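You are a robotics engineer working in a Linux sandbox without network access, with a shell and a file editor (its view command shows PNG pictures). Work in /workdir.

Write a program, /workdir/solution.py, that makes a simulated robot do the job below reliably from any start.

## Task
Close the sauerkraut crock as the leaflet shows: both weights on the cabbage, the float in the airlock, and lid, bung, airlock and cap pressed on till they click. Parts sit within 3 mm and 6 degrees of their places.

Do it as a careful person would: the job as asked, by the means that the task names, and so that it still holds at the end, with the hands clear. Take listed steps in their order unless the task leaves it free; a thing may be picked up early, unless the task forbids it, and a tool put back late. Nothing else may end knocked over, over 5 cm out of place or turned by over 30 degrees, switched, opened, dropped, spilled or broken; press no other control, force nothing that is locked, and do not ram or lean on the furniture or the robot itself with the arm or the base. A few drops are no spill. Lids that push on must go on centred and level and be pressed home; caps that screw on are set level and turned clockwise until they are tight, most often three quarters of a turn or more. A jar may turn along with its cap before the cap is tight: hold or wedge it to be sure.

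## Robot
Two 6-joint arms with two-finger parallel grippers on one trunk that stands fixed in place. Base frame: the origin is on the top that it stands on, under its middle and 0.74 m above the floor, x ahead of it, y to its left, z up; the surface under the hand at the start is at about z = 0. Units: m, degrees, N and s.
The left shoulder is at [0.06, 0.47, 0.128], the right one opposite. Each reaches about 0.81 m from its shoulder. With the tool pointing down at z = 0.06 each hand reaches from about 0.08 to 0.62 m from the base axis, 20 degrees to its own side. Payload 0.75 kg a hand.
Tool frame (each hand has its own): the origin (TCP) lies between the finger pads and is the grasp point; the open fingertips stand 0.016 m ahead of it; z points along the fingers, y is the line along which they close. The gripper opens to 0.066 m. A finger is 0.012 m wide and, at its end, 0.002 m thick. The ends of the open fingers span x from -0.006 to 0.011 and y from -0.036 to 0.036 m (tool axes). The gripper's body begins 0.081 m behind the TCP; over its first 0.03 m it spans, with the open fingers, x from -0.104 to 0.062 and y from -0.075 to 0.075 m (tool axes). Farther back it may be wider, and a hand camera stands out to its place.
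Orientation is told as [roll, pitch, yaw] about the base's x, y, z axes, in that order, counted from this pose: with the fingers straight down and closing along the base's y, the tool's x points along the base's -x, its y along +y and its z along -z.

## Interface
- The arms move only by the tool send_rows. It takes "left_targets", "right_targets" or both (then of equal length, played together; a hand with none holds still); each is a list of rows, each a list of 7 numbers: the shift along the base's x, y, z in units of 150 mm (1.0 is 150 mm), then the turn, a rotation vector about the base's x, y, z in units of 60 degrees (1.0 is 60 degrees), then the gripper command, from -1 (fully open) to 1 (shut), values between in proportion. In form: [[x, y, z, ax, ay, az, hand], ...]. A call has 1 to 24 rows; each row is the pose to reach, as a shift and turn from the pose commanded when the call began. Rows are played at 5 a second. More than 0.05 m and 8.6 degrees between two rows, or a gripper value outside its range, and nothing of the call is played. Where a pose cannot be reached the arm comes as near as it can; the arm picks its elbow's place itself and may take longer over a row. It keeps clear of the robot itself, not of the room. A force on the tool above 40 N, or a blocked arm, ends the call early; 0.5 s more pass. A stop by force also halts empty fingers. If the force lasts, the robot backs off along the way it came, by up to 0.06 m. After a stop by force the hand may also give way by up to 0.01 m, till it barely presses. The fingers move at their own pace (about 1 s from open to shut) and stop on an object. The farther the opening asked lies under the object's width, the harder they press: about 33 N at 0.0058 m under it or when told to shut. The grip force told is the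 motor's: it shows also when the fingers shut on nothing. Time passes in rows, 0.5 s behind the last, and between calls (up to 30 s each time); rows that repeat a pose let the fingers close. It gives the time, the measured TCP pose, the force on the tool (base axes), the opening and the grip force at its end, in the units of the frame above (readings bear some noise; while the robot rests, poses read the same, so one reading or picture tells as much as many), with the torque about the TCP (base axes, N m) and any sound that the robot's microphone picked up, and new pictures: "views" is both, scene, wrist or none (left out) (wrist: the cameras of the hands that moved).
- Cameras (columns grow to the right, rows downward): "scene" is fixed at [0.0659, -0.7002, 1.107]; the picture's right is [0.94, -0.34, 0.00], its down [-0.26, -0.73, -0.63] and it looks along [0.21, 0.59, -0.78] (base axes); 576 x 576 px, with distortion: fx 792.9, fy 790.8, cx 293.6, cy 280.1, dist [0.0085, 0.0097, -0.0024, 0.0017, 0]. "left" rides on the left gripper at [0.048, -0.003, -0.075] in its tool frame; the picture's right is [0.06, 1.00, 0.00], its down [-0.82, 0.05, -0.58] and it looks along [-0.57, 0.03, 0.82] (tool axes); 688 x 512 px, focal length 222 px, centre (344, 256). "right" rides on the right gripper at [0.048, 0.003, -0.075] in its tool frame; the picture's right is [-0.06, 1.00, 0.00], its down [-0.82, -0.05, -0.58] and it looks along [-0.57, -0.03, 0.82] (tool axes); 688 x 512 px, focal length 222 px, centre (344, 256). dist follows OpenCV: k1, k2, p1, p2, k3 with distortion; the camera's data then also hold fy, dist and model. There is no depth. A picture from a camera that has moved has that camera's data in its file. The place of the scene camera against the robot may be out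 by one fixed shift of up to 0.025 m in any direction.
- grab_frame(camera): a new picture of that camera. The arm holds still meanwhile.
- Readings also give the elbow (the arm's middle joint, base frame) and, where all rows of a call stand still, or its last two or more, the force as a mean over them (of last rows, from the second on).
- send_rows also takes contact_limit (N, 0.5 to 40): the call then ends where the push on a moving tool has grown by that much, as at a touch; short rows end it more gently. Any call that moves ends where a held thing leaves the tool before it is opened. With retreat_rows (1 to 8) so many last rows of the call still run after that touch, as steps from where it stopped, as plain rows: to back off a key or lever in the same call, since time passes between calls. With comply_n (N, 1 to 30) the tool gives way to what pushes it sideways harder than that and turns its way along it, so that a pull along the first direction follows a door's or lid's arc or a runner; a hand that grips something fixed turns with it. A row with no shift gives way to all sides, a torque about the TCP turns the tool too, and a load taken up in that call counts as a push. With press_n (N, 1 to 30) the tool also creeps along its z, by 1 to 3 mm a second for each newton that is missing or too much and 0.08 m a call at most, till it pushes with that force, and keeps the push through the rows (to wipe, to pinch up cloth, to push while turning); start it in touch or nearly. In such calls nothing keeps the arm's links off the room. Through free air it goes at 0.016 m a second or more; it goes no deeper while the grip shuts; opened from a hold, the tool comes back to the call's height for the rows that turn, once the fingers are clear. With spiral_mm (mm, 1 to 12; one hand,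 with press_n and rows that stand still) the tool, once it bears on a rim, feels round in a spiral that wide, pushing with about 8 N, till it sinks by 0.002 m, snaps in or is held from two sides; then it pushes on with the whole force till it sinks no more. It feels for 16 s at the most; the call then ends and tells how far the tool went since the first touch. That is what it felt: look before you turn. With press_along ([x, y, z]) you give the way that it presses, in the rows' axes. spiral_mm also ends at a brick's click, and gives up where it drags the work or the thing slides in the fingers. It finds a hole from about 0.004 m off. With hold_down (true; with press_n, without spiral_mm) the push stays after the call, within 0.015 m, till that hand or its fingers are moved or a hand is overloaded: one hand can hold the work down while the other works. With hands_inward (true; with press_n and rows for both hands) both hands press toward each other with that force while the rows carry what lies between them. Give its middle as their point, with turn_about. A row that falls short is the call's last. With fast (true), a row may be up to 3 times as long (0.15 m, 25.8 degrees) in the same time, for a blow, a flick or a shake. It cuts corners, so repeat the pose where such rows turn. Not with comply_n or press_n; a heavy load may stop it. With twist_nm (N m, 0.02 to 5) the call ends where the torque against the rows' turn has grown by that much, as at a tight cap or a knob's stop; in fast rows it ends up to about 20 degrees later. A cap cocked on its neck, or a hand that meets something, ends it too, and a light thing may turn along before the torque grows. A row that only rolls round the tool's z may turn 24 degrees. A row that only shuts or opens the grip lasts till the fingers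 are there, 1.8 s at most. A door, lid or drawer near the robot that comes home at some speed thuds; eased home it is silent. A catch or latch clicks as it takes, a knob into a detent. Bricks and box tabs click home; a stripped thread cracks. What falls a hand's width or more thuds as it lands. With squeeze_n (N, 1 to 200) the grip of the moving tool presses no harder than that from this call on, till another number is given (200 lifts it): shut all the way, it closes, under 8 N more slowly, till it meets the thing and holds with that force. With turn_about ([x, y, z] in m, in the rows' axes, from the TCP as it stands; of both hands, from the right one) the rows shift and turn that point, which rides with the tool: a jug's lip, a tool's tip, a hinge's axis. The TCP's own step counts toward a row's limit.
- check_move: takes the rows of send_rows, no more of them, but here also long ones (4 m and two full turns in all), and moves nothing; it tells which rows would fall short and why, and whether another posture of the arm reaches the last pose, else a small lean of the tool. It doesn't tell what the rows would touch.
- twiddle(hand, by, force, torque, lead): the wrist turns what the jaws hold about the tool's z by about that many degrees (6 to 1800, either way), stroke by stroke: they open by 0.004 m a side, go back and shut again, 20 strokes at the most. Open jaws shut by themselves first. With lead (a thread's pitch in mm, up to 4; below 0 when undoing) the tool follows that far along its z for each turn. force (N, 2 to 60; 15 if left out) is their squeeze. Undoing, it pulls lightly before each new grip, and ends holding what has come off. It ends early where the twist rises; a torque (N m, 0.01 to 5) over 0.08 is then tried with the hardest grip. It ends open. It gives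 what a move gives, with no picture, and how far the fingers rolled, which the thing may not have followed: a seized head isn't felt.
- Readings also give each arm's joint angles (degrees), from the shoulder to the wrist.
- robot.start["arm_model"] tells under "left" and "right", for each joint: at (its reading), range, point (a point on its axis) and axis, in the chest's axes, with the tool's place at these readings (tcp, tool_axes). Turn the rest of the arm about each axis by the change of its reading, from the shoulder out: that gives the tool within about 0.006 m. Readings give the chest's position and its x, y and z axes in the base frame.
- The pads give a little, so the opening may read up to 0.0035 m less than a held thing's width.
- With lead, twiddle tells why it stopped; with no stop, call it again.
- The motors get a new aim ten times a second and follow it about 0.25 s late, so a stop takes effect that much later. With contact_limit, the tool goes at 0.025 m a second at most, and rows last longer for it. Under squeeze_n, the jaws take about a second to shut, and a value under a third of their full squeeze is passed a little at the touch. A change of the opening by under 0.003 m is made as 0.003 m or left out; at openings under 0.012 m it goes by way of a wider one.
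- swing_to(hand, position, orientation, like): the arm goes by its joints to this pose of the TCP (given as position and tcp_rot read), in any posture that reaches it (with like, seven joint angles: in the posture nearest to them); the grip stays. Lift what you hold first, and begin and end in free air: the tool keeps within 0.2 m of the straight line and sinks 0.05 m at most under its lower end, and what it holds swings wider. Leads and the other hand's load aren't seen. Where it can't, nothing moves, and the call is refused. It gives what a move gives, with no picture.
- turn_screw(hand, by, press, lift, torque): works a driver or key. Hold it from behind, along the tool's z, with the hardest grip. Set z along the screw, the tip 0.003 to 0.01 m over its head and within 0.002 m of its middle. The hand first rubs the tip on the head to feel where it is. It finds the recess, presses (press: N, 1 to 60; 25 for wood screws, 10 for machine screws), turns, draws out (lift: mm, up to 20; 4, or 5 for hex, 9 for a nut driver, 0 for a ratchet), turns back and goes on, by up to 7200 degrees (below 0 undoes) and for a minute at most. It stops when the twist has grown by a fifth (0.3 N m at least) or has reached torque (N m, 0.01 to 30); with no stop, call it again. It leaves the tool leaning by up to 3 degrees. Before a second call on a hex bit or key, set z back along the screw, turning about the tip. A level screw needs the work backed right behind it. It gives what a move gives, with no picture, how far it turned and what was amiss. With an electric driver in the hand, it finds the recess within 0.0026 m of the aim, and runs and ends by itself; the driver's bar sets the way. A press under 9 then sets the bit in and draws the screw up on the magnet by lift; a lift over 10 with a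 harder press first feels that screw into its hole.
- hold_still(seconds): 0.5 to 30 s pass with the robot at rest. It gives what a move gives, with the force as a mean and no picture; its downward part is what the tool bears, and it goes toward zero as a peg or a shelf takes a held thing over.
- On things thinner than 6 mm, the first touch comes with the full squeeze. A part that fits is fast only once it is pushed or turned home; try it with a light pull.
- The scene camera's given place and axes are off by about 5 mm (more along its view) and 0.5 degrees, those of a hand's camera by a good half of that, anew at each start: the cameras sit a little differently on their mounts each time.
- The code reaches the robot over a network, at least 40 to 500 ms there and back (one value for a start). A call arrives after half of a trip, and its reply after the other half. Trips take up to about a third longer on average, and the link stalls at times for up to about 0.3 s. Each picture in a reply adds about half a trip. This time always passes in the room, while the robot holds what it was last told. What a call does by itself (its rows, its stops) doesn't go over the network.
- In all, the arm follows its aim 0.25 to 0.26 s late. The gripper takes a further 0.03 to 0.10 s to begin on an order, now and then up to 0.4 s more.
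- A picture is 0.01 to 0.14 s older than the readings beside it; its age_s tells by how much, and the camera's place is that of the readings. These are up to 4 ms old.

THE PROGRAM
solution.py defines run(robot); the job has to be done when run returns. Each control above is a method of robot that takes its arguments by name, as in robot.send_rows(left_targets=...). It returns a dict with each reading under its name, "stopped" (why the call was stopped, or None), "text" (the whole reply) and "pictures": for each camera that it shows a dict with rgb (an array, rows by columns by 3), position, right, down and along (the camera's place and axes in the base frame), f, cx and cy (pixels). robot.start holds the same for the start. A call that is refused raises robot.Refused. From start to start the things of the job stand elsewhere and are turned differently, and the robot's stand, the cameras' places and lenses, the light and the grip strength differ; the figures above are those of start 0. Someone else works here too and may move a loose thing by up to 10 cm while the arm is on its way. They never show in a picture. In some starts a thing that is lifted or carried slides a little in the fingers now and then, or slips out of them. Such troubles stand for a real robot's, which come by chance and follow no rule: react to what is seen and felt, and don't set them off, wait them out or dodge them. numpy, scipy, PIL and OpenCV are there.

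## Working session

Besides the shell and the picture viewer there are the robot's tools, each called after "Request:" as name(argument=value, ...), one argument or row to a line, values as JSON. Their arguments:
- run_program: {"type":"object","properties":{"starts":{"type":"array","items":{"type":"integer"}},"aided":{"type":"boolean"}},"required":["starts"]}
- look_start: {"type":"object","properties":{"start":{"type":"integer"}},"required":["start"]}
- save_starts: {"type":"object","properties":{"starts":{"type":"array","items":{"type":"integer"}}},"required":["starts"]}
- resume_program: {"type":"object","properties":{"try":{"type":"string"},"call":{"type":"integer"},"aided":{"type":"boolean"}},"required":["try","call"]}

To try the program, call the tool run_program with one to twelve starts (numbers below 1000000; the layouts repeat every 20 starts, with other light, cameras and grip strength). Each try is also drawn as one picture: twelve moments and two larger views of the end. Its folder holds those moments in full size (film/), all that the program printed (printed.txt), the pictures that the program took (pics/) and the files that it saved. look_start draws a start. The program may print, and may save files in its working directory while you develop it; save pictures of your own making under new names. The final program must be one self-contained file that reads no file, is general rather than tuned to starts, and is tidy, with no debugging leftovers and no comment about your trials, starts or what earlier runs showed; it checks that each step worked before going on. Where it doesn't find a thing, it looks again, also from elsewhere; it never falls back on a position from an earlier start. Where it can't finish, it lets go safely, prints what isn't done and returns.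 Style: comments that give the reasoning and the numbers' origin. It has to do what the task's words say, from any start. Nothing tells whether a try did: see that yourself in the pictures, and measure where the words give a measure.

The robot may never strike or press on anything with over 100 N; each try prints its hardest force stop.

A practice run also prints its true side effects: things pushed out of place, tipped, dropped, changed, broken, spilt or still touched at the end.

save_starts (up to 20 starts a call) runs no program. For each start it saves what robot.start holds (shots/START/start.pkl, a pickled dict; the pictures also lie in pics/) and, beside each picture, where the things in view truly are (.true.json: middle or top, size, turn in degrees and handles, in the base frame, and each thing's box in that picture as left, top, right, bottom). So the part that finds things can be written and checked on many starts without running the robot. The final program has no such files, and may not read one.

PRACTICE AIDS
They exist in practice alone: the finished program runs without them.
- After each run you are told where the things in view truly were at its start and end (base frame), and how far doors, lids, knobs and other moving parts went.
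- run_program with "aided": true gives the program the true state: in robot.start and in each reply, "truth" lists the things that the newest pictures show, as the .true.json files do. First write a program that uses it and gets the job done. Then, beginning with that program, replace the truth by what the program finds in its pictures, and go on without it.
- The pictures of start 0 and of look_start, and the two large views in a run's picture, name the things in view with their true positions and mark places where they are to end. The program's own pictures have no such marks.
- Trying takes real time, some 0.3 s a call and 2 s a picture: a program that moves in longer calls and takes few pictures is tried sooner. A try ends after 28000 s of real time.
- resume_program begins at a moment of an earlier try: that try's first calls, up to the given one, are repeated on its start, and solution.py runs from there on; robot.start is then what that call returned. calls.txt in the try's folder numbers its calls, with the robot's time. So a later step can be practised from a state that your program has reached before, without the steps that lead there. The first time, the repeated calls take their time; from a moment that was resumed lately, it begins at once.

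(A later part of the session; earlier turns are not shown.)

```bash
cd /workdir/dev && cat src/30_vision.py; cat sn.py; cat w_log.py | head -150
```

```text
# ---------------------------------------------------------------------------
# Seeing.  Colour proposes a part; its model's edges, fitted to the picture,
# tell whether it is one and where it is, to a fraction of a pixel.
# ---------------------------------------------------------------------------
# Colours as ranges of log(R/G), log(G/B) and log brightness, each less the
# table's, which takes out the camera's colour cast and exposure.
COLOURS = {"table": ((-0.045, 0.055), (-0.075, 0.08), (-0.75, 0.45)),
           "green": ((-0.25, -0.055), (0.0, 0.5), (-0.7, 1)),
           "wood": ((0.055, 0.17), (0.07, 0.45), (-0.6, 1)),
           "clay": ((0.17, 0.46), (-0.05, 0.42), (-1.6, 0.3)),
           "amber": ((0.05, 0.5), (0.5, 4), (-1.5, 1)),
           "red": ((0.42, 3), (-0.5, 0.45), (-2, 0.5)),
           "black": ((-0.3, 0.1), (-0.5, 0.1), (-4, -0.62)),
           "pale": ((-0.4, -0.04), (-0.6, -0.07), (-0.45, 1.5))}
# The outline of a finger and its carriage, as (x, outwards from the pad, z).
FINGER_HULL = [(-0.002, 0, 0.0165), (0.0098, 0, 0.0165), (0.0155, 0.0145, -0.015), (-0.029, 0.007, -0.06),
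               (0.031, 0.006, -0.057), (0.031, 0.027, -0.055), (-0.025, 0.007, -0.082), (-0.025, 0.03, -0.082),
               (0.02, 0.007, -0.074), (0.02, 0.03, -0.074)]

# pose is the best guess; unbiased is what the picture alone says, as sure as its
# information matrix; support is the share of the edge points in sight (seen) that fit.
Fit = namedtuple("Fit", "pose unbiased information support seen")


class View:
    """One picture of a hand camera.  pose is the camera's, by the latest calibration."""

    def __init__(self, side, picture, gap):
        self.side, self.gap = side, gap
        self.rgb = np.ascontiguousarray(picture["rgb"])
        self.focal = picture["f"]
        self.centre = np.array([picture["cx"], picture["cy"]]) - 0.5
        self.size = np.array(self.rgb.shape[1::-1])
        self.pose = axes_pose(np.array([picture[key] for key in ("right", "down", "along")]).T, picture["position"])
        self.read_tool = self.pose @ inv(CAMERA_MOUNT[side])
        self.q = inverse(side, self.read_tool)[0]
        self.tool = self.read_tool
        self.tint = np.zeros(3, np.float32)
        self.masked = np.zeros(self.rgb.shape[:2], bool)
        self.carried = []  # (shape, pose) of what the hands hold

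    def mask_robot(self, centres, radii):
        """Leave out this hand's fingers, and the balls that fill the other arm."""
        mask = self.silhouette(on_fingers(FINGER_HULL, self.gap), self.tool).astype(np.uint8)
        mask[-50:] = 1  # the rail that the fingers run on
        for pixel, depth, radius in zip(*self.project(centres), radii):
            if depth > 1.5 * radius and norm(pixel - self.centre) < 600:
                cv2.circle(mask, pixel.astype(int), int(1.3 * self.focal * radius / depth), 1, -1)
        self.masked = cv2.dilate(mask, np.ones((7, 7))) > 0

    def project(self, points, pose=np.eye(4)):
        """Pixels and depths of points given in the frame at this pose."""
        local = carry(inv(self.pose) @ pose, points)
        return local[..., :2] / np.maximum(local[..., 2:], 2 * MM) * self.focal + self.centre, local[..., 2]

    def rays(self, pixels):
        flat = (np.asarray(pixels, float) - self.centre) / self.focal
        return np.concatenate([flat, np.ones(flat.shape[:-1] + (1,))], -1) @ self.pose[:3, :3].T

    def on_level(self, pixels, height):
        """Where the rays through these pixels meet a level plane (far off, if they don't)."""
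        rays = self.rays(pixels)
        return self.pose[:3, 3] + rays * ((height - self.pose[2, 3]) / np.minimum(rays[..., 2:], -0.02))

    def sample(self, layer, pixels, outside):
        """Values of a picture-sized array at these pixels."""
        index = np.rint(pixels).astype(int)
        inside = ((index >= 3) & (index < self.size - 3)).all(-1)
        index = np.clip(index, 0, self.size - 1)
        values = layer[index[..., 1], index[..., 0]]
        values[~inside] = outside
        return values

    def shades(self):
        """The picture in the terms of COLOURS, and where its green is at the ceiling."""
        smooth = cv2.GaussianBlur(self.rgb.astype(np.float32), (0, 0), 1.0)
        red, green, blue = np.moveaxis(np.log(smooth + 4), -1, 0)
        return np.dstack([red - green, green - blue, (red + green + blue) / 3]), smooth[..., 1] > 247

    def coloured(self, colour):
        low, high = np.array(COLOURS[colour]).T + self.tint
        shades, glare = self.shades()
        if colour in ("wood", "amber"):
            # Strong light cuts off their red wherever they outshine the table, and in glare their green too.
            low = low - 0.3 * np.dstack([glare | (shades[..., 2] > self.tint[2]), glare, 0 * glare])
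        return ((shades >= low) & (shades <= high)).all(-1) & ~self.masked

    def silhouette(self, pieces, pose):
        mask = np.zeros(self.rgb.shape[:2], np.uint8)
        for piece in pieces:
            pixels, depth = self.project(piece, pose)
            if (depth > 0).sum() > 2:
                corners = np.rint(np.clip(pixels[depth > 0], -4000, 4000) * 8).astype(np.int32)
                cv2.fillConvexPoly(mask, cv2.convexHull(corners), 1, shift=3)
        return mask > 0

    def hidden(self, points, things):
        """Which of these points lie behind one of the things, given as (shape, pose)."""
        rays = self.pose[:3, 3] - points
        length = norm(rays, axis=1, keepdims=True)
        steps = np.r_[np.arange(0.7, 10, 1.0), np.arange(10, 330, 3.0)] * MM
        samples = points[:, None] + (rays / length)[:, None] * np.minimum(steps, length)[..., None]
        hidden = np.zeros(len(points), bool)
        for shape, pose in things:
            local = carry(inv(pose), samples)
            near = (abs(local - shape.middle) < max(shape.radius, shape.height / 2) + 2 * MM).all(-1)
            hidden[np.nonzero(near)[0][shape.distance(local[near]) < -0.35 * MM]] = True
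        return hidden

    def visible_edges(self, shape, pose, others):
        """Model points in sight, their pixels and their steps along the edge in pixels."""
        points, steps = shape.edges(carry(inv(pose), self.pose[:3, 3]))
        pixels, depth = self.project(points, pose)
        # The camera is between the fingers, so they never hide what is held between them.
        aside = abs(carry(inv(self.tool) @ pose, points)[:, 1] - FINGER_MIDDLE[1])
        held = (aside < self.gap / 2 + 2 * MM) & (depth < 0.14)
        framed = (depth > 0.02) & (abs(pixels - self.centre) < self.centre - 3).all(1)
        keep = framed & (held | ~self.sample(self.masked, pixels, True))
        if others is not None:
            keep[keep] = ~self.hidden(carry(pose, points[keep]), [(shape, pose), *others])
        along = self.project(points + steps * 0.01, pose)[0] - pixels
        return points[keep], pixels[keep], along[keep] * 100

    def in_sight(self, shape, pose, others):
        """The length of a thing's edges that shows, in pixels."""
        return norm(self.visible_edges(shape, pose, others)[2], axis=1).sum()

    def profiles(self, pixels, tangents, reach):
        """Offsets across each edge, half a pixel apart, and the colour contrast at each."""
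        normals = tangents[:, ::-1] * [-1, 1]
        offsets = np.arange(-reach - 3, reach + 3.1, 0.5)
        total = 0
        for along in (-1, 0, 1):
            at = (pixels + along * tangents)[:, None] + offsets[:, None] * normals[:, None]
            total = total + cv2.remap(self.rgb, at.astype(np.float32), None, cv2.INTER_LINEAR,
                                      borderMode=cv2.BORDER_REPLICATE).astype(np.float32)
        return offsets, norm(ndimage.gaussian_filter1d(total / 3, 1.2, axis=1, order=1), axis=2) * 2

    def nearest_edges(self, pixels, tangents, reach):
        """Offset to the best edge across each model point, and whether it stands out of the grain."""
        offsets, contrast = self.profiles(pixels, tangents, reach)
        middle = contrast[:, 1:-1]
        peak = (middle >= contrast[:, 2:]) & (middle > contrast[:, :-2]) & (abs(offsets[1:-1]) <= reach)
        merit = np.minimum(middle, 25) * peak * np.exp(-0.5 * (offsets[1:-1] / (0.6 * reach)) ** 2)
        best, rows = merit.argmax(1) + 1, np.arange(len(pixels))
        before, top, after = (contrast[rows, best + k] for k in (-1, 0, 1))
        vertex = 0.25 * (before - after) / np.minimum(before - 2 * top + after, -1e-6)
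        return offsets[best] + np.clip(vertex, -0.5, 0.5), (top > 5) & peak[rows, best - 1]

    def best_slide(self, pixels, tangents, reach):
        """The shift of the whole model that lays it on the most contrast, as offsets across its edges."""
        offsets, contrast = self.profiles(pixels, tangents, reach)
        contrast = ndimage.gaussian_filter1d(np.minimum(contrast, 15), 1.5, axis=1)
        grid = np.arange(-reach, reach + 0.1, 1.0)
        slides = np.stack(np.meshgrid(grid, grid), -1).reshape(-1, 2)
        slides = slides[norm(slides, axis=1) <= reach]
        across = slides @ (tangents[:, ::-1] * [-1, 1]).T
        merit = contrast[np.arange(len(pixels)), np.rint((across - offsets[0]) * 2).astype(int)].mean(1)
        return across[(merit * (1 - 0.15 * (norm(slides, axis=1) / reach) ** 2)).argmax()]


def belief(pose, frame, shifts, turns):
    """Information matrix, in the part's frame, for these spreads along the axes of another frame."""
    local = inv(frame) @ pose
    change = np.kron(np.eye(2), local[:3, :3])
    change[:3, 3:] = np.cross(local[:3, 3], local[:3, :3].T).T
    return change.T @ np.diag(1 / np.r_[np.ones(3) * shifts, np.ones(3) * turns] ** 2) @ change


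VAGUE = belief(np.eye(4), np.eye(4), 0.02, 10 * DEG)


def fit(view, shape, guess, prior, others=(), slide=0):
    """The pose near the guess at which the shape's edges lie on the picture's; None if out of sight.

    slide is how many pixels the guess may be off.  others are the things that may hide the shape."""
    pose = guess
    for reach in ([slide] if slide else []) + [5, 3.5, 2.5, 2]:
        points, pixels, steps = view.visible_edges(shape, pose, others)
        if len(points) < 12:
            return None
        spacing = norm(steps, axis=1) + 1e-9
        tangents = steps / spacing[:, None]
        if slide:
            offsets, found = view.best_slide(pixels, tangents, int(reach)), np.ones(len(points), bool)
            slide, reach = 0, 1000
        else:
            offsets, found = view.nearest_edges(pixels, tangents, reach)
        normals = tangents[:, ::-1] * [-1, 1]
        targets = pixels + offsets[:, None] * normals
        # An edge is placed to about 0.4 px; points under 3 px apart share that error.
        share = np.minimum(spacing / 3, 1)
        for _ in range(3):
            pixels, depth = view.project(points, pose)
            misses = ((pixels - targets) * normals).sum(1)
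            pull = np.c_[normals * view.focal, -(normals * (pixels - view.centre)).sum(1)] / depth[:, None]
            pull = pull @ view.pose[:3, :3].T @ pose[:3, :3]
            rows = np.c_[pull, np.cross(points, pull) * [1, 1, not shape.round]]
            weights = found * share / 0.4**2 / (1 + (misses / (reach / 4)) ** 2)
            information = rows.T @ (rows * weights[:, None])
            gradient = rows.T @ (weights * misses)
            unbiased = pose @ from_twist(-np.linalg.solve(information + VAGUE, gradient))
            pose = pose @ from_twist(-np.linalg.solve(information + prior,
                                                      gradient + prior @ to_twist(inv(guess) @ pose)))
    return Fit(pose, unbiased, information, np.average(found & (abs(misses) < 1), weights=share), share.sum())


def painted(view, shape, pose):
    """Where a part's own colour should show.  For the crock that is the cabbage seen through its mouth."""
    if shape is CROCK:
        mouth, cabbage = (view.silhouette([arc(64 * MM, height)[0]], pose) for height in (RIM, CABBAGE))
        return mouth & cabbage & ~view.masked
    return view.silhouette(shape.pieces, pose) & ~view.masked


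def centred(view, shape, pose, pixel, height):
    """The pose slid sideways until the middle of what shows of it, at about this height, is at the pixel."""
    moments = cv2.moments(painted(view, shape, pose).astype(np.uint8))
    if not moments["m00"]:
        return pose
    middle = np.array([moments["m10"], moments["m01"]]) / moments["m00"]
    return shift((view.on_level(pixel, height) - view.on_level(middle, height)) * [1, 1, 0]) @ pose


def stem_evidence(view, pose):
    """Pale points less other points where the airlock's stem would stick out, if it lay at this pose."""
    pixels = view.project(np.outer(np.arange(4, 19) * MM, Z), pose)[0]
    covered = cv2.dilate(view.silhouette(CUP.pieces[:1], pose).astype(np.uint8), np.ones((5, 5))) > 0
    free = ~view.sample(covered | view.masked, pixels, True)
    return (2 * view.sample(view.coloured(CUP.colour), pixels, False) - 1)[free].sum()


def overlap(first, second):
    return np.count_nonzero(first & second) / max(np.count_nonzero(first | second), 1)


def on_table(points):
    """Within the arms' reach and ahead of the robot."""
    return (points[..., 0] > -0.02) & (points[..., 0] < 0.85) & (abs(points[..., 1]) < 0.66)


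def detect(view, shape, rests, others, slack):
    """The parts of this shape that the picture shows, as (merit, Fit), the best first.

    slack is how far the camera may be from its calibrated pose, as (shift, turn)."""
    mask = view.coloured(shape.colour)
    if shape is CROCK:
        mask |= view.coloured(WEIGHT.colour)  # the weights may cover the cabbage
    mask = cv2.morphologyEx(mask.astype(np.uint8), cv2.MORPH_CLOSE, np.ones((3, 3)))
    _, labels, stats, centroids = cv2.connectedComponentsWithStats(mask)
    finds = []
    for label in np.flatnonzero(stats[1:, cv2.CC_STAT_AREA] > 50) + 1:
        blob = ndimage.binary_fill_holes(labels == label) if shape in (LID, CUP, BUNG) else labels == label
        tries = []
        for rest in rests:
            height = (RIM + CABBAGE) / 2 if shape is CROCK else carry(rest, shape.middle)[2]
            place = view.on_level(centroids[label], height) * [1, 1, 0]
            if not on_table(place) or norm(place - view.pose[:3, 3]) > 0.62:
                continue
            if not 0.3 < blob.sum() / max(painted(view, shape, shift(place) @ rest).sum(), 1) < 2:
                continue
            yaws = [0] if shape.round and abs(rest[2, 2]) > 0.99 else np.arange(0, 360, 12) * DEG
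            poses = [centred(view, shape, pose, centroids[label], height)
                     for pose in shift(place) @ turn(2, yaws) @ rest]
            merits = np.array([overlap(blob, painted(view, shape, pose)) for pose in poses])
            # The best turn and its opposite: an outline hardly tells them apart.
            tries += [poses[(merits.argmax() + k) % len(yaws)] for k in {0, len(yaws) // 2}
                      if merits.max() > 0.4]
        results = []
        for guess in tries:
            prior = belief(guess, shift(carry(guess, shape.middle)), (0.03, 0.03, slack[0]), (slack[1], slack[1], 0.3))
            result = fit(view, shape, guess, prior, others, slide=4 + 0.2 * np.sqrt(blob.sum()))
            if result and result.seen > 12:
                match = overlap(blob, painted(view, shape, result.pose))
                if match > 0.62 and result.support > 0.5:
                    results.append((match + result.support, result))
        if results:
            finds.append(max(results, key=lambda each: each[0]))
    return sorted(finds, key=lambda each: -each[0])
from tl import *
import io
class Stub:
    class Refused(Exception): pass
def snaps(run):
    f=open(glob.glob(f'/workdir/runs/{run}*')[0]+'/snaps.pkl','rb');out=[]
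    while f.peek(1):
        x=pickle.load(f);out+=x if isinstance(x,list) else [x]
    return out
def load(run,k=-1):
    call,b=snaps(run)[k]
    class U(pickle.Unpickler):
        def persistent_load(s,n): return None if n=='robot' else getattr(sol,n)
    d=U(io.BytesIO(b)).load();job=Job.__new__(Job);w=job.world=World();vars(w).update(d['world'])
    def part(v): p=Part.__new__(Part);vars(p).update(v);return p
    w.parts=[part(v) for v in w.parts];job.arms=[]
    for a in d['arms']:
        arm=Arm.__new__(Arm);vars(arm).update(a);arm.world=w;arm.load=arm.load and part(arm.load);job.arms.append(arm)
    job.planner=Planner(w,job.arms);job.planner.shunned=d['shunned'];job.crock=w.parts[d['crock']]
    job.fitted=[w.parts[i] if i is not None else Part(CAP,np.eye(4),FOUND) for i in d['fitted']]
    for st in STEPS[:len(job.fitted)]:
        if st.push: job.crock.shape=job.crock.shape.topped(st.shape,st.seat)
    job.call=call;return job
def roommap(job):
    w=job.world;im=np.zeros(w.bare.shape+(3,),np.uint8);im[w.bare]=(200,200,200);H=(w.room<0).sum(2);im[H>0]=np.stack([0*H,np.clip(H*12,0,255),0*H+255],-1)[H>0]
    im=cv2.resize(im,None,fx=5,fy=5,interpolation=cv2.INTER_NEAREST)
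    for p in w.parts:
        i,j=((p.middle-TABLE[0,0])[:2]/CELL*5+2.5).astype(int);cv2.circle(im,(j,i),int(p.shape.radius/CELL*5),(255,0,0),1)
    return np.ascontiguousarray(im[::-1,::-1])

import pickle, time, traceback, builtins, sys
_LOG=open('detail.txt','w')
def print(*a):
    builtins.print(*a,file=_LOG,flush=True)
    s=' '.join(map(str,a))
    if not s.startswith((' ','[','==','survey')): builtins.print(s[:110] if 'Traceback' not in s else s)
np.set_printoptions(precision=1,suppress=True,linewidth=200)
NM={CROCK:'sauerkraut crock',WEIGHT:'crock weight',LID:'crock lid',BUNG:'rubber bung',CUP:'airlock cup',FLOAT:'airlock float',CAP:'airlock cap'}
def centre(shape,pose): return carry(pose,[0,.0315,.0153]) if shape is WEIGHT else carry(pose,shape.middle)
class Rec:
    def __init__(s,robot):
        s.r=robot;s.start=robot.start;s.Refused=robot.Refused;s.log=[];s.truth=[];s.last=robot.start;s.rec('start',{},robot.start)
    def rec(s,name,kw,rep):
        d={k:v for k,v in rep.items() if k!='pictures'}
        d['pictures']={c:dict(p) for c,p in rep.get('pictures',{}).items()}
        for c,p in d['pictures'].items(): p['rgb']=cv2.imencode('.png',np.ascontiguousarray(p['rgb'][...,::-1]),[cv2.IMWRITE_PNG_COMPRESSION,1])[1]
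        s.log.append((name,kw,d))
        if 'time_s' in rep: s.last=rep
        if rep.get('truth') and d['pictures']:
            names={t['name'] for t in rep['truth']};s.truth=rep['truth']+[t for t in s.truth if t['name'] not in names]
        ex=[l for l in rep['text'].split('\n') if name!='grab_frame' and name!='start' and not l.startswith(('left_','right_','time_s','chest','left joints','right joints','truth','stops so far','head pan','stopped in'))]
        if ex or rep.get('stopped'): print(f'  [{len(s.log)-1}] {name}:',rep.get('stopped'),ex)
    def __getattr__(s,name):
        def f(**kw):
            rep=getattr(s.r,name)(**kw);s.rec(name,kw,rep);return rep
        return f
    def err(s,shape,pose):
        if shape.name=='crock': shape=CROCK
        c=centre(shape,pose);T=[t for t in s.truth if t['name']==NM[shape]]
        if not T: return ''
        t=min(T,key=lambda t:norm(c-t['centre']));return f"err{(c-t['centre'])*1e3} tilt {lean_of(pose)/DEG:.1f}/{t['tilt']}"
    def save(s): pickle.dump(s.log,open('log.pkl','wb'))
def fmt(tw): return f'{tw[:3]*1e3}mm {tw[3:]/DEG}deg'
_look=Job.look
def look(self,arm,*wanted):
    before=arm.in_hand;R=self.robot
    try: return _look(self,arm,*wanted)
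    finally:
        s=f'[{len(R.log)-1}] t{R.last["time_s"]:.0f} look {arm.side[0]} gap {arm.gap*1e3:.1f}'
        for p in wanted: s+=f' | {p.shape.name} {R.err(p.shape,p.pose)} sup {LAST.get(p) and round(LAST[p].support,2)}'
        if arm.load: s+=f' | held {arm.load.shape.name} {R.err(arm.load.shape,arm.tool@arm.in_hand)} sup {self._sup:.2f} slid {fmt(to_twist(inv(before)@arm.in_hand))}'
        print(s)
Job.look=look
LAST={}
_take=Job.take
def take(self,plan):
    print('== take',plan.part.shape.name,plan.arm.side,'ENDS'*(plan.hold is BY_ENDS),round(plan.cost,1),'lean',round(lean_of(plan.part.pose@plan.grasp@TOOL_DOWN)/DEG),'at',np.round(plan.part.middle*1e3),'to',np.round(plan.goal[:3,3]*1e3));_take(self,plan)
Job.take=take
_sits=Job.sits
def sits(self,part,step,w):
    r=_sits(self,part,step,w)
    if part.pose[2,3]>.05: print('   sits',part.shape.name,r,fmt(between(self.on_axis(step.seat),part.pose)))
    return r
Job.sits=sits
_refit=Job.refit_load
def refit(self,arm,view):
    self._sup=0;_refit(self,arm,view);p=view.tool@arm.in_hand;r=fit(view,arm.load.shape,p,belief(p,p,.1*MM,.1*DEG),[]);self._sup=r.support if r else 0
Job.refit_load=refit
_glide=Arm.glide
def glide(self,tool,*a,**k):
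    _glide(self,tool,*a,**k)
    if norm(between(tool,self.tool)[:3])>.008: print(f'   glide miss {fmt(between(tool,self.tool))} F{self.force}')
Arm.glide=glide
_lower=Arm.lower
def lower(self,tool,spot,*a,**k):
    n=len(self.robot.log);tr=[];_s=self.send
    def send(*aa,**kk):
        r=_s(*aa,**kk);tr.append(between(tool@shift(spot),self.tool@shift(spot))[:3]*1e3);return r
    self.send=send;m0=between(tool@shift(spot),self.tool@shift(spot))
    try: r=_lower(self,tool,spot,*a,**k)
    finally: del self.send
    print(f'   lower {r*1e3:.1f} from {m0[:3]*1e3} via',*tr,f'ang {between(tool,self.tool)[3:]/DEG} F{self.force}');return r
Arm.lower=lower
_press=Arm.press
def press(self,spot,*a,**k):
    t0=self.tool@shift(spot);_s=self.send
    def send(*aa,**kk):
        r=_s(*aa,**kk);print(f'     press {fmt(between(t0,self.tool@shift(spot)))} F{self.force} gap {self.gap*1e3:.1f}');return r
    self.send=send
    try: return _press(self,spot,*a,**k)
    finally: del self.send
Arm.press=press
def report(job):
    for p in job.world.parts: print('  ',p.shape.name,np.round(p.middle*1e3),len(p.sightings),job.robot.err(p.shape,p.pose))
    e=job.world.errors;sd=np.sqrt(np.diag(job.world.covariance))
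    for s in SIDES:
        i=UNKNOWNS[s];print('  ',s,'dq',np.round(e[i][:6]/DEG,2).tolist(),'sd',np.round(sd[i][:6]/DEG,2).tolist(),'mount',fmt(e[i][6:12]),'base',e[i][12:]*1e3,round(job.world.seat_support[s],2))
STATES={}
_update=World.update
def update(self,view,parts):
    r=_update(self,view,parts);LAST.update(r)
    if hasattr(view,'call'): STATES[view.call]=dict(side=view.side,pose=view.pose,tool=view.tool,gap=view.gap,masked=np.packbits(view.masked),things=[(p.shape.name+(str(round(p.shape.height*1e3)) if p.shape.name=='crock' else ''),p.pose,r.get(p) and (r[p].support,r[p].seen)) for p in self.parts],carried=[(s.name,p) for s,p in view.carried])
    return r
World.update=update
_view_of=Job.view_of
def view_of(self,arm,picture):
    v=_view_of(self,arm,picture);v.call=(len(self.robot.log)-1,arm.side);return v
Job.view_of=view_of
_save=Rec.save
def save(s): _save(s);pickle.dump(STATES,open('states.pkl','wb'))
Rec.save=save

_survey=Job.survey
def survey(self):
    t=time.process_time();_survey(self);print('survey cpu',round(time.process_time()-t),self.robot.last['time_s']);report(self)
Job.survey=survey
_relocate=Job.relocate
def relocate(self,part,pose):
    print('   relocate',part.shape.name,fmt(between(part.pose,pose)));_relocate(self,part,pose)
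Job.relocate=relocate
_search=Job.search
def search(self,*a,**k):
    n=len(self.robot.log);p=_search(self,*a,**k);print(f'   found [{n}..{len(self.robot.log)-1}]',p.shape.name,'level' if p.level else 'askew',np.round(p.middle*1e3),self.robot.err(p.shape,p.pose));return p
Job.search=search
_push=Job.push_home
def push_home(self,part,step):
    print('== push',part.shape.name);builtins.print('push',part.shape.name);_push(self,part,step)
Job.push_home=push_home
_aside=Job.set_aside
def set_aside(self,arm,places):
    print('== aside',arm.load.shape.name);builtins.print('aside',arm.load.shape.name);_aside(self,arm,places)
Job.set_aside=set_aside
_insert=Job.insert
def insert(self,arm,step,goal):
    t=goal@inv(arm.in_hand);print('== insert',step.shape.name,'at',round(goal[2,3]*1e3,1),'q',np.round(self.world.joints(arm.side,t)[0]/DEG),'lean',round(lean_of(t@TOOL_DOWN)/DEG));_insert(self,arm,step,goal)
Job.insert=insert
SNAPS=open('snaps.pkl','wb')
def snapshot(job):
    import io
    names={id(v):k for k,v in globals().items() if isinstance(v,(Turned,HalfDisc)) or k in('FOUND','NUDGED','ASKEW')};names[id(job.robot)]='robot'
    class P(pickle.Pickler):
        def persistent_id(s,o): return names.get(id(o))
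    b=io.BytesIO()
    P(b).dump(dict(world=vars(job.world)|dict(parts=[vars(p) for p in job.world.parts],past=[],cell_shades={},room=job.world.room.astype(np.float32)),arms=[{k:(vars(v) if k=='load' and v else v) for k,v in vars(a).items() if k not in('world',)} for a in job.arms],
        crock=job.world.parts.index(job.crock) if job.crock in job.world.parts else None,fitted=[job.world.parts.index(p) if p in job.world.parts else None for p in job.fitted],shunned=job.planner.shunned))
    return b.getvalue()
_attempt=Job.attempt
def attempt(self,step,tries):
    sh=self.crock.shape;self.crock.shape=CROCK
    try: pickle.dump((len(self.robot.log)-1,snapshot(self)),SNAPS);SNAPS.flush()
    except Exception as e: print('   snapshot',repr(e))
    self.crock.shape=sh;return _attempt(self,step,tries)
Job.attempt=attempt
_run=run
def run(robot):
    R=Rec(robot)
    try:
        _run(R);print('END MB',__import__('resource').getrusage(0).ru_maxrss//1024,'cpu',round(time.process_time()),'t',R.last['time_s'],'calls',len(R.log))
    except Exception: print(traceback.format_exc())
```

```bash
cd /workdir/dev && cat tl.py ov.py; ls; cat src/50_arm.py
```

```text
from sol import *
import sol,pickle,json,time,eng,glob,sys
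from mont import mont
np.set_printoptions(precision=2,suppress=True,linewidth=200)
NM={CROCK:'sauerkraut crock',WEIGHT:'crock weight',LID:'crock lid',BUNG:'rubber bung',CUP:'airlock cup',FLOAT:'airlock float',CAP:'airlock cap'}
def centre(shape,pose): return carry(pose,[0,.0315,.0153]) if shape is WEIGHT else carry(pose,shape.middle)
def terr(shape,pose,truth):
    c=centre(shape,pose);T=[np.array(t['centre']) for t in truth if t['name']==NM[shape]]
    return min((c-t for t in T),key=norm)*1e3 if T else np.full(3,np.nan)
def draw(view,things,scale=1,others=()):
    im=cv2.resize(view.rgb[...,::-1],None,fx=scale,fy=scale,interpolation=cv2.INTER_CUBIC)
    for sh,p in things:
        _,px,_=view.visible_edges(sh,p,[t for t in things if t[1] is not p])
        for x,y in (px+.5)*scale-.5: cv2.circle(im,(int(round(x)),int(round(y))),0 if scale<2 else 1,(255,0,255),-1)
    return np.ascontiguousarray(im[::-1,::-1])
# python3 ov.py RUN calls cols scale [x0 y0 x1 y1]   overlay of the believed state
from tl import *
import os
SH={s.name:s for s in NM}
_s=CROCK;SH['crock135']=CROCK
for _t in STEPS:
    if _t.push: _s=_s.topped(_t.shape,_t.seat);SH['crock%d'%round(_s.height*1e3)]=_s
def states(run):
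    f=glob.glob(f'/workdir/runs/{run}*')[0]+'/states.pkl'
    return pickle.load(open(f if os.path.exists(f) else '/workdir/tmp/rp/states.pkl','rb'))
def getview(L,S,i):
    k=[k for k in S if k[0]==i][0];st=S[k];v=View(st['side'],L[i][2]['pictures'][st['side']],st['gap']);v.pose,v.tool=st['pose'],st['tool']
    v.masked=np.unpackbits(st['masked']).reshape(512,688)>0;v.carried=[(SH[n],p) for n,p in st['carried']]
    return v,[(SH[n],p) for n,p,_ in st['things']]+v.carried
if __name__=='__main__':
    L=eng.loadlog(sys.argv[1]);S=states(sys.argv[1]);sc=float(sys.argv[4]);ims=[];ids=sys.argv[2].split(',')
    for i in ids:
        raw=i.endswith('r');i=int(i.rstrip('r'))
        if any(k[0]==i for k in S): v,th=getview(L,S,i);im=draw(v,[] if raw else th,sc)
        else: im=cv2.resize(list(L[i][2]['pictures'].values())[0]['rgb'][::-1,::-1,::-1],None,fx=sc,fy=sc,interpolation=cv2.INTER_CUBIC)
        if len(sys.argv)>5: x0,y0,x1,y1=[int(int(a)*sc) for a in sys.argv[5:9]];im=im[y0:y1,x0:x1]
        ims.append(im)
    cv2.imwrite('/workdir/tmp/m.png',mont(ims,int(sys.argv[3]),ids))
a1.py
a2.py
a3.py
build.sh
c1.py
c2.py
c3.py
d1.py
d2.py
d3.py
d4.py
e1.py
e2.py
e3.py
e4.py
e5.py
e6.py
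e7.py
e8.py
ed.py
eng.py
f1.py
f2.py
h1.py
h2.py
h3.py
hh.py
j1.py
j2.py
j3.py
j4.py
k1.py
k2.py
k3.py
k4.py
k5.py
k6.py
k7.py
k8.py
kin.py
kin0.py
lf.py
lg.sh
m1.py
m2.py
m3.py
m4.py
m5.py
m6.py
mont.py
ov.py
p1.py
plot.py
r1.py
r2.py
r3.py
replay.py
rp2.py
s1.py
s2.py
sn.py
sol.py
src
src_v1
src_v2
src_v3
src_v4
src_v5
src_v6
src_v7
src_v8
sv.py
t1.py
t2.py
t3.py
t4.py
t5.py
t6.py
t7.py
t8.py
tl.py
u1.py
u10.py
u11.py
u12.py
u2.py
u3.py
u4.py
u5.py
u6.py
u7.py
u8.py
u9.py
unused.py
v1.py
v2.py
v3.py
v4.py
v5.py
v6.py
v7.py
w1.py
w10.py
w2.py
w3.py
w4.py
w5.py
w6.py
w7.py
w8.py
w9.py
w_cm.py
w_drop.py
w_e3.py
w_e4.py
w_e5.py
w_e6.py
w_log.py
wend.py
wl.py
wl2.py
wt.py
x1.py
x2.py
x3.py
x4.py
x5.py
x6.py
x7.py
x8.py
x9.py
xlib.py
xlib2.py
z1.py
z2.py


# ---------------------------------------------------------------------------
# Moving.
# ---------------------------------------------------------------------------
class Setback(Exception):
    """A step went wrong in a way that another attempt may mend."""


# The longest row: a little under the interface's 0.05 m and 8.6 degrees.
ROW = np.array([0.042, 7.2 * DEG])
ROW_UNITS = np.repeat([0.15, 60 * DEG], 3)
# N m for each radian that a joint is held back from its aim, from the torque readings under a push.
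STIFFNESS = np.array([60, 230, 250, 22, 80, 12])
# How far each joint sags for each metre of lever at the hand's middle: by the arm's own
# weight, and with a weight or the lid in the fingers.  At long reach that comes to 2 or 3 cm.
SAG, LOADED_SAG = np.array([[0, 2.6, 1.5, 7, 3, 0], [0, 3.2, 2.1, 12, 6, 0]]) * DEG
FULL_SQUEEZE = 200  # the interface's number for no limit
FORCE_STOP = 40  # N at which the robot ends a call
# What counts as the same miss in a fine move: sideways, in height, in tilt and in turn.
FINE = np.array([0.3 * MM, 0.3 * MM, MM, DEG, DEG, 0.5 * DEG])


def dead_band(q):
    """How far friction lets each joint rest behind its aim: half the motion lost when it turns back.

    The shoulder's grows with its load, that is with the wrist's reach.  The wrist joints run freely."""
    reach = norm(links("left", q)[3][..., :2, 3] - SHOULDER["left"][:2], axis=-1)
    return (np.array([0.26, 0.05, 0.45, 0, 0, 0]) + 1.45 * reach[..., None] * np.eye(6)[1]) * DEG


def length_of(twist):
    """How far a twist shifts, and how far it turns."""
    return np.stack([norm(twist[..., :3], axis=-1), norm(twist[..., 3:], axis=-1)], -1)


def densely(path, step):
    """Joint angles along straight legs through the path, at most a step apart."""
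    legs = [np.linspace(start, end, 2 + int(abs(end - start).max() / step))[1:] for start, end in zip(path, path[1:])]
    return np.vstack([path[0], *legs])


class Arm:
    def __init__(self, robot, world, side):
        self.robot, self.world, self.side = robot, world, side
        self.offsets = []  # of the camera's reading from the tool's, which has a small fixed error
        self.read(robot.start)
        self.load = None  # the part in the fingers
        self.width = 0.0  # how wide it is between them
        self.in_hand = None  # its pose in the tool frame
        self.aim = self.q + self.sag(self.q)  # the joint angles that the motors are aiming at
        self.lead = np.zeros(6)  # how far friction keeps them behind that, by the way that they last moved
        self.grip = -1.0
        self.clicks = 0
        self.popped = False  # whether a push fit was heard to come apart

    def read(self, reply):
        turned = Rotation.from_euler("xyz", reply[self.side + "_tcp_rot"], degrees=True).as_matrix()
        self.reading = axes_pose(turned, reply[self.side + "_position"]) @ TOOL_DOWN
        offset = np.median(self.offsets, axis=0) if self.offsets else np.zeros(6)
        self.q = inverse(self.side, nudged(self.reading, offset))[0]
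        self.gap = reply[self.side + "_finger_gap"]
        self.force = np.array(reply[self.side + "_force"])

    @property
    def tool(self):
        return self.world.tool(self.side, self.q)

    def sag(self, q):
        middle = (forward(self.side, q) @ shift(-Z * HAND_LENGTH / 2))[..., :3, 3]
        heavy = self.load and self.load.shape in (WEIGHT, LID)
        return jacobian(self.side, q, middle)[..., 2, :] * (LOADED_SAG if heavy else SAG)

    def send(self, aims, **options):
        """Play joint aims as rows.  Returns why the robot stopped early, if it did."""
        for first in range(0, len(aims), 24):
            batch = np.array(aims[first:first + 24])
            rows = between(forward(self.side, self.aim), forward(self.side, batch)) / ROW_UNITS
            rows = np.c_[rows, np.full(len(rows), self.grip)]
            try:
                reply = self.robot.send_rows(**{self.side + "_targets": rows.tolist()}, views="none", **options)
            except self.robot.Refused as refusal:
                raise Setback(f"a move of the {self.side} arm was refused: {refusal}") from refusal
            self.read(reply)
            heard = str(reply.get("heard"))
            self.clicks += "snap" in heard or "click" in heard
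            self.popped |= "pop" in heard
            for aim, band in zip(batch, dead_band(batch)):
                self.aim, self.lead = aim, np.clip(self.lead + aim - self.aim, -band, band)
            # After a stop, or a row that fell short, the robot counts from where the tool is.
            if reply["stopped"] or "out of reach" in reply["text"]:
                self.aim, self.lead = self.q, np.zeros(6)
                return reply["stopped"] or "out of reach"
        return None

    def off_walls(self, path):
        """The path with the upper arm leant back no farther than the walls allow; the forearm keeps its slope."""
        sideways = np.sin(path[:, 0])
        room = abs(np.where(sideways > 0, *self.world.walls) - SHOULDER[self.side][1]) - ELBOW_BACK[1]
        limit = np.arcsin(room / np.maximum(ELBOW_BACK[0] * abs(sideways), room))
        return path + np.outer(np.maximum(-limit - path[:, 1], 0), [0, 1, -1, 0, 0, 0])

    def follow(self, path, pace=1.0, rest=1):
        """Move through free air along a path of joint angles, easing in and out, at this share of the top speed."""
        path = self.off_walls(densely([self.q, *path], 0.25 * DEG))
        leads = [self.lead]
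        for step, band in zip(np.diff(path, axis=0), dead_band(path[1:])):
            leads.append(np.clip(leads[-1] + 5 * step, -band, band))
        aims = np.vstack([self.aim, (path + leads + self.sag(path))[1:]])
        poses = forward(self.side, aims)
        progress = np.r_[0, np.cumsum((length_of(between(poses[:-1], poses[1:])) / ROW).max(1) + 1e-9)]
        share = np.linspace(0, 1, 2 + int(1.5 * progress[-1] / pace))[1:]
        marks = np.r_[3 * share**2 - 2 * share**3, np.ones(rest)] * progress[-1]
        stopped = self.send(np.stack([np.interp(marks, progress, joint) for joint in aims.T], 1))
        if stopped and "blocked" in stopped:
            # A few degrees back along the way take the arm off what it has met.
            self.send(aims[abs(path - self.q).max(1).argmin()::-8][:4])
        if stopped:
            raise Setback(f"the {self.side} arm was stopped: {stopped}")
        # Counting from where the arm has got to keeps the errors of these estimates from adding up.
        self.aim = self.q + self.lead + self.sag(self.q)

    def glide(self, tool, pace=0.3):
        """Move straight to a pose through free air; it lands within some millimetres."""
        step = between(self.tool, tool)
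        shares = np.linspace(0, 1, 2 + int((length_of(step) / [0.01, 3 * DEG]).max()))[1:]
        path = self.world.joints(self.side, nudged(self.tool, np.outer(shares, step)))[0]
        self.follow(np.clip(path, Q_LOW - 5 * DEG, Q_HIGH + 3 * DEG), pace)

    def rise(self, height):
        self.glide(raised(self.tool, height))

    def levers(self, spot):
        return jacobian(self.side, self.q + self.world.errors[UNKNOWNS[self.side]][:6], carry(self.tool, spot))

    def lower(self, tool, spot, within=MM, step=7 * MM):
        """Come down to a pose in short steps, with a spot of the tool frame kept right over its place.

        The three big joints stick by millimetres whenever they turn back, so each keeps to its way
        unless it is far out, and the wrist mends the rest.  It ends early where the hand stops
        following, at about 10 N.  Returns how high the spot still is."""
        stalls, behind = 0, 0.0
        for _ in range(8 + int(length_of(between(self.tool, tool))[0] / step)):
            miss = between(self.tool @ shift(spot), tool @ shift(spot))
            height, aside, levers = -miss[2], norm(miss[:2]), self.levers(spot)
            if (aside < within and height < MM) or (stalls > 1 and behind > min(9 * MM, 2 * height)):
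                break
            way = np.linalg.solve(levers, miss)
            far = abs(way) > (0.3 if height > 9 * MM else 0.9) * DEG
            lead = np.sign(np.where(far | (self.lead == 0), way, self.lead)) * dead_band(self.q)
            # Less than the whole rest is asked for, since a joint that breaks loose adds to it.
            drop = min(step, height if height < 3 * MM else 0.7 * height)
            if aside > within + 0.2 * height or (lead * self.lead < 0).any():
                drop = min(drop, 0.2 * height)
            wanted = np.r_[0.8 * miss[:2], -drop, 0.5 * miss[3:]]
            bounds = np.where(lead > 0, 0, -4 * DEG), np.where(lead < 0, 0, 4 * DEG)
            change = lsq_linear(np.vstack([levers / FINE[:, None], np.eye(6) / (4 * DEG)]),
                                np.r_[wanted / FINE, np.zeros(6)], bounds).x
            if self.send([self.aim + change + lead - self.lead] * 3):
                break
            asked, sunk = -levers[2] @ change, height + between(self.tool @ shift(spot), tool @ shift(spot))[2]
            behind = max(0, behind + asked - sunk)
            stalls = stalls + 1 if sunk < 0.3 * asked or asked < 0.5 * MM < behind else 0
        return -between(self.tool @ shift(spot), tool @ shift(spot))[2]

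    def press(self, spot, travel, shove=False):
        """Push straight down at a spot, harder and harder, until something clicks.  Returns whether it did.

        Each joint's aim runs ahead by just what makes it bear its share, so the hand neither
        tips nor pushes sideways.  The push ends if the spot sinks by more than this travel.
        The force reading includes friction, so the robot's stop can come too soon for a stiff
        fit; a shove adds the last 15 N in a single row, which the stop is too slow to prevent."""
        clicks, start, height = self.clicks, self.aim, carry(self.tool, spot)[2]
        down = np.linalg.solve(self.levers(spot), -np.eye(6)[2])
        per_newton = -self.levers(spot)[2] / STIFFNESS
        stopped, sunk = None, 0.0
        for force in np.arange(5, 60, 4):
            aim = start + sunk * down + force * per_newton
            stopped = self.send([(self.aim + aim) / 2, aim, aim])
            sunk = np.clip(height - carry(self.tool, spot)[2], sunk, sunk + 6 * MM)
            if stopped or self.clicks > clicks or sunk > travel:
                break
            if norm(self.force) > FORCE_STOP - 6:
                stopped = self.send([aim + 15 * per_newton] * 3) if shove else None
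                break
        if not stopped:
            self.send(np.linspace(self.aim, start + sunk * down, 7)[1:])
        return self.clicks > clicks

    def set_gap(self, gap, squeeze=FULL_SQUEEZE):
        """Open or shut the fingers to this gap; at 0 they grip with the squeeze given."""
        self.grip = float(np.clip(1 - 2 * gap / OPEN_GAP, -1, 1))
        self.send([self.aim] * 5, squeeze_n=squeeze)
```

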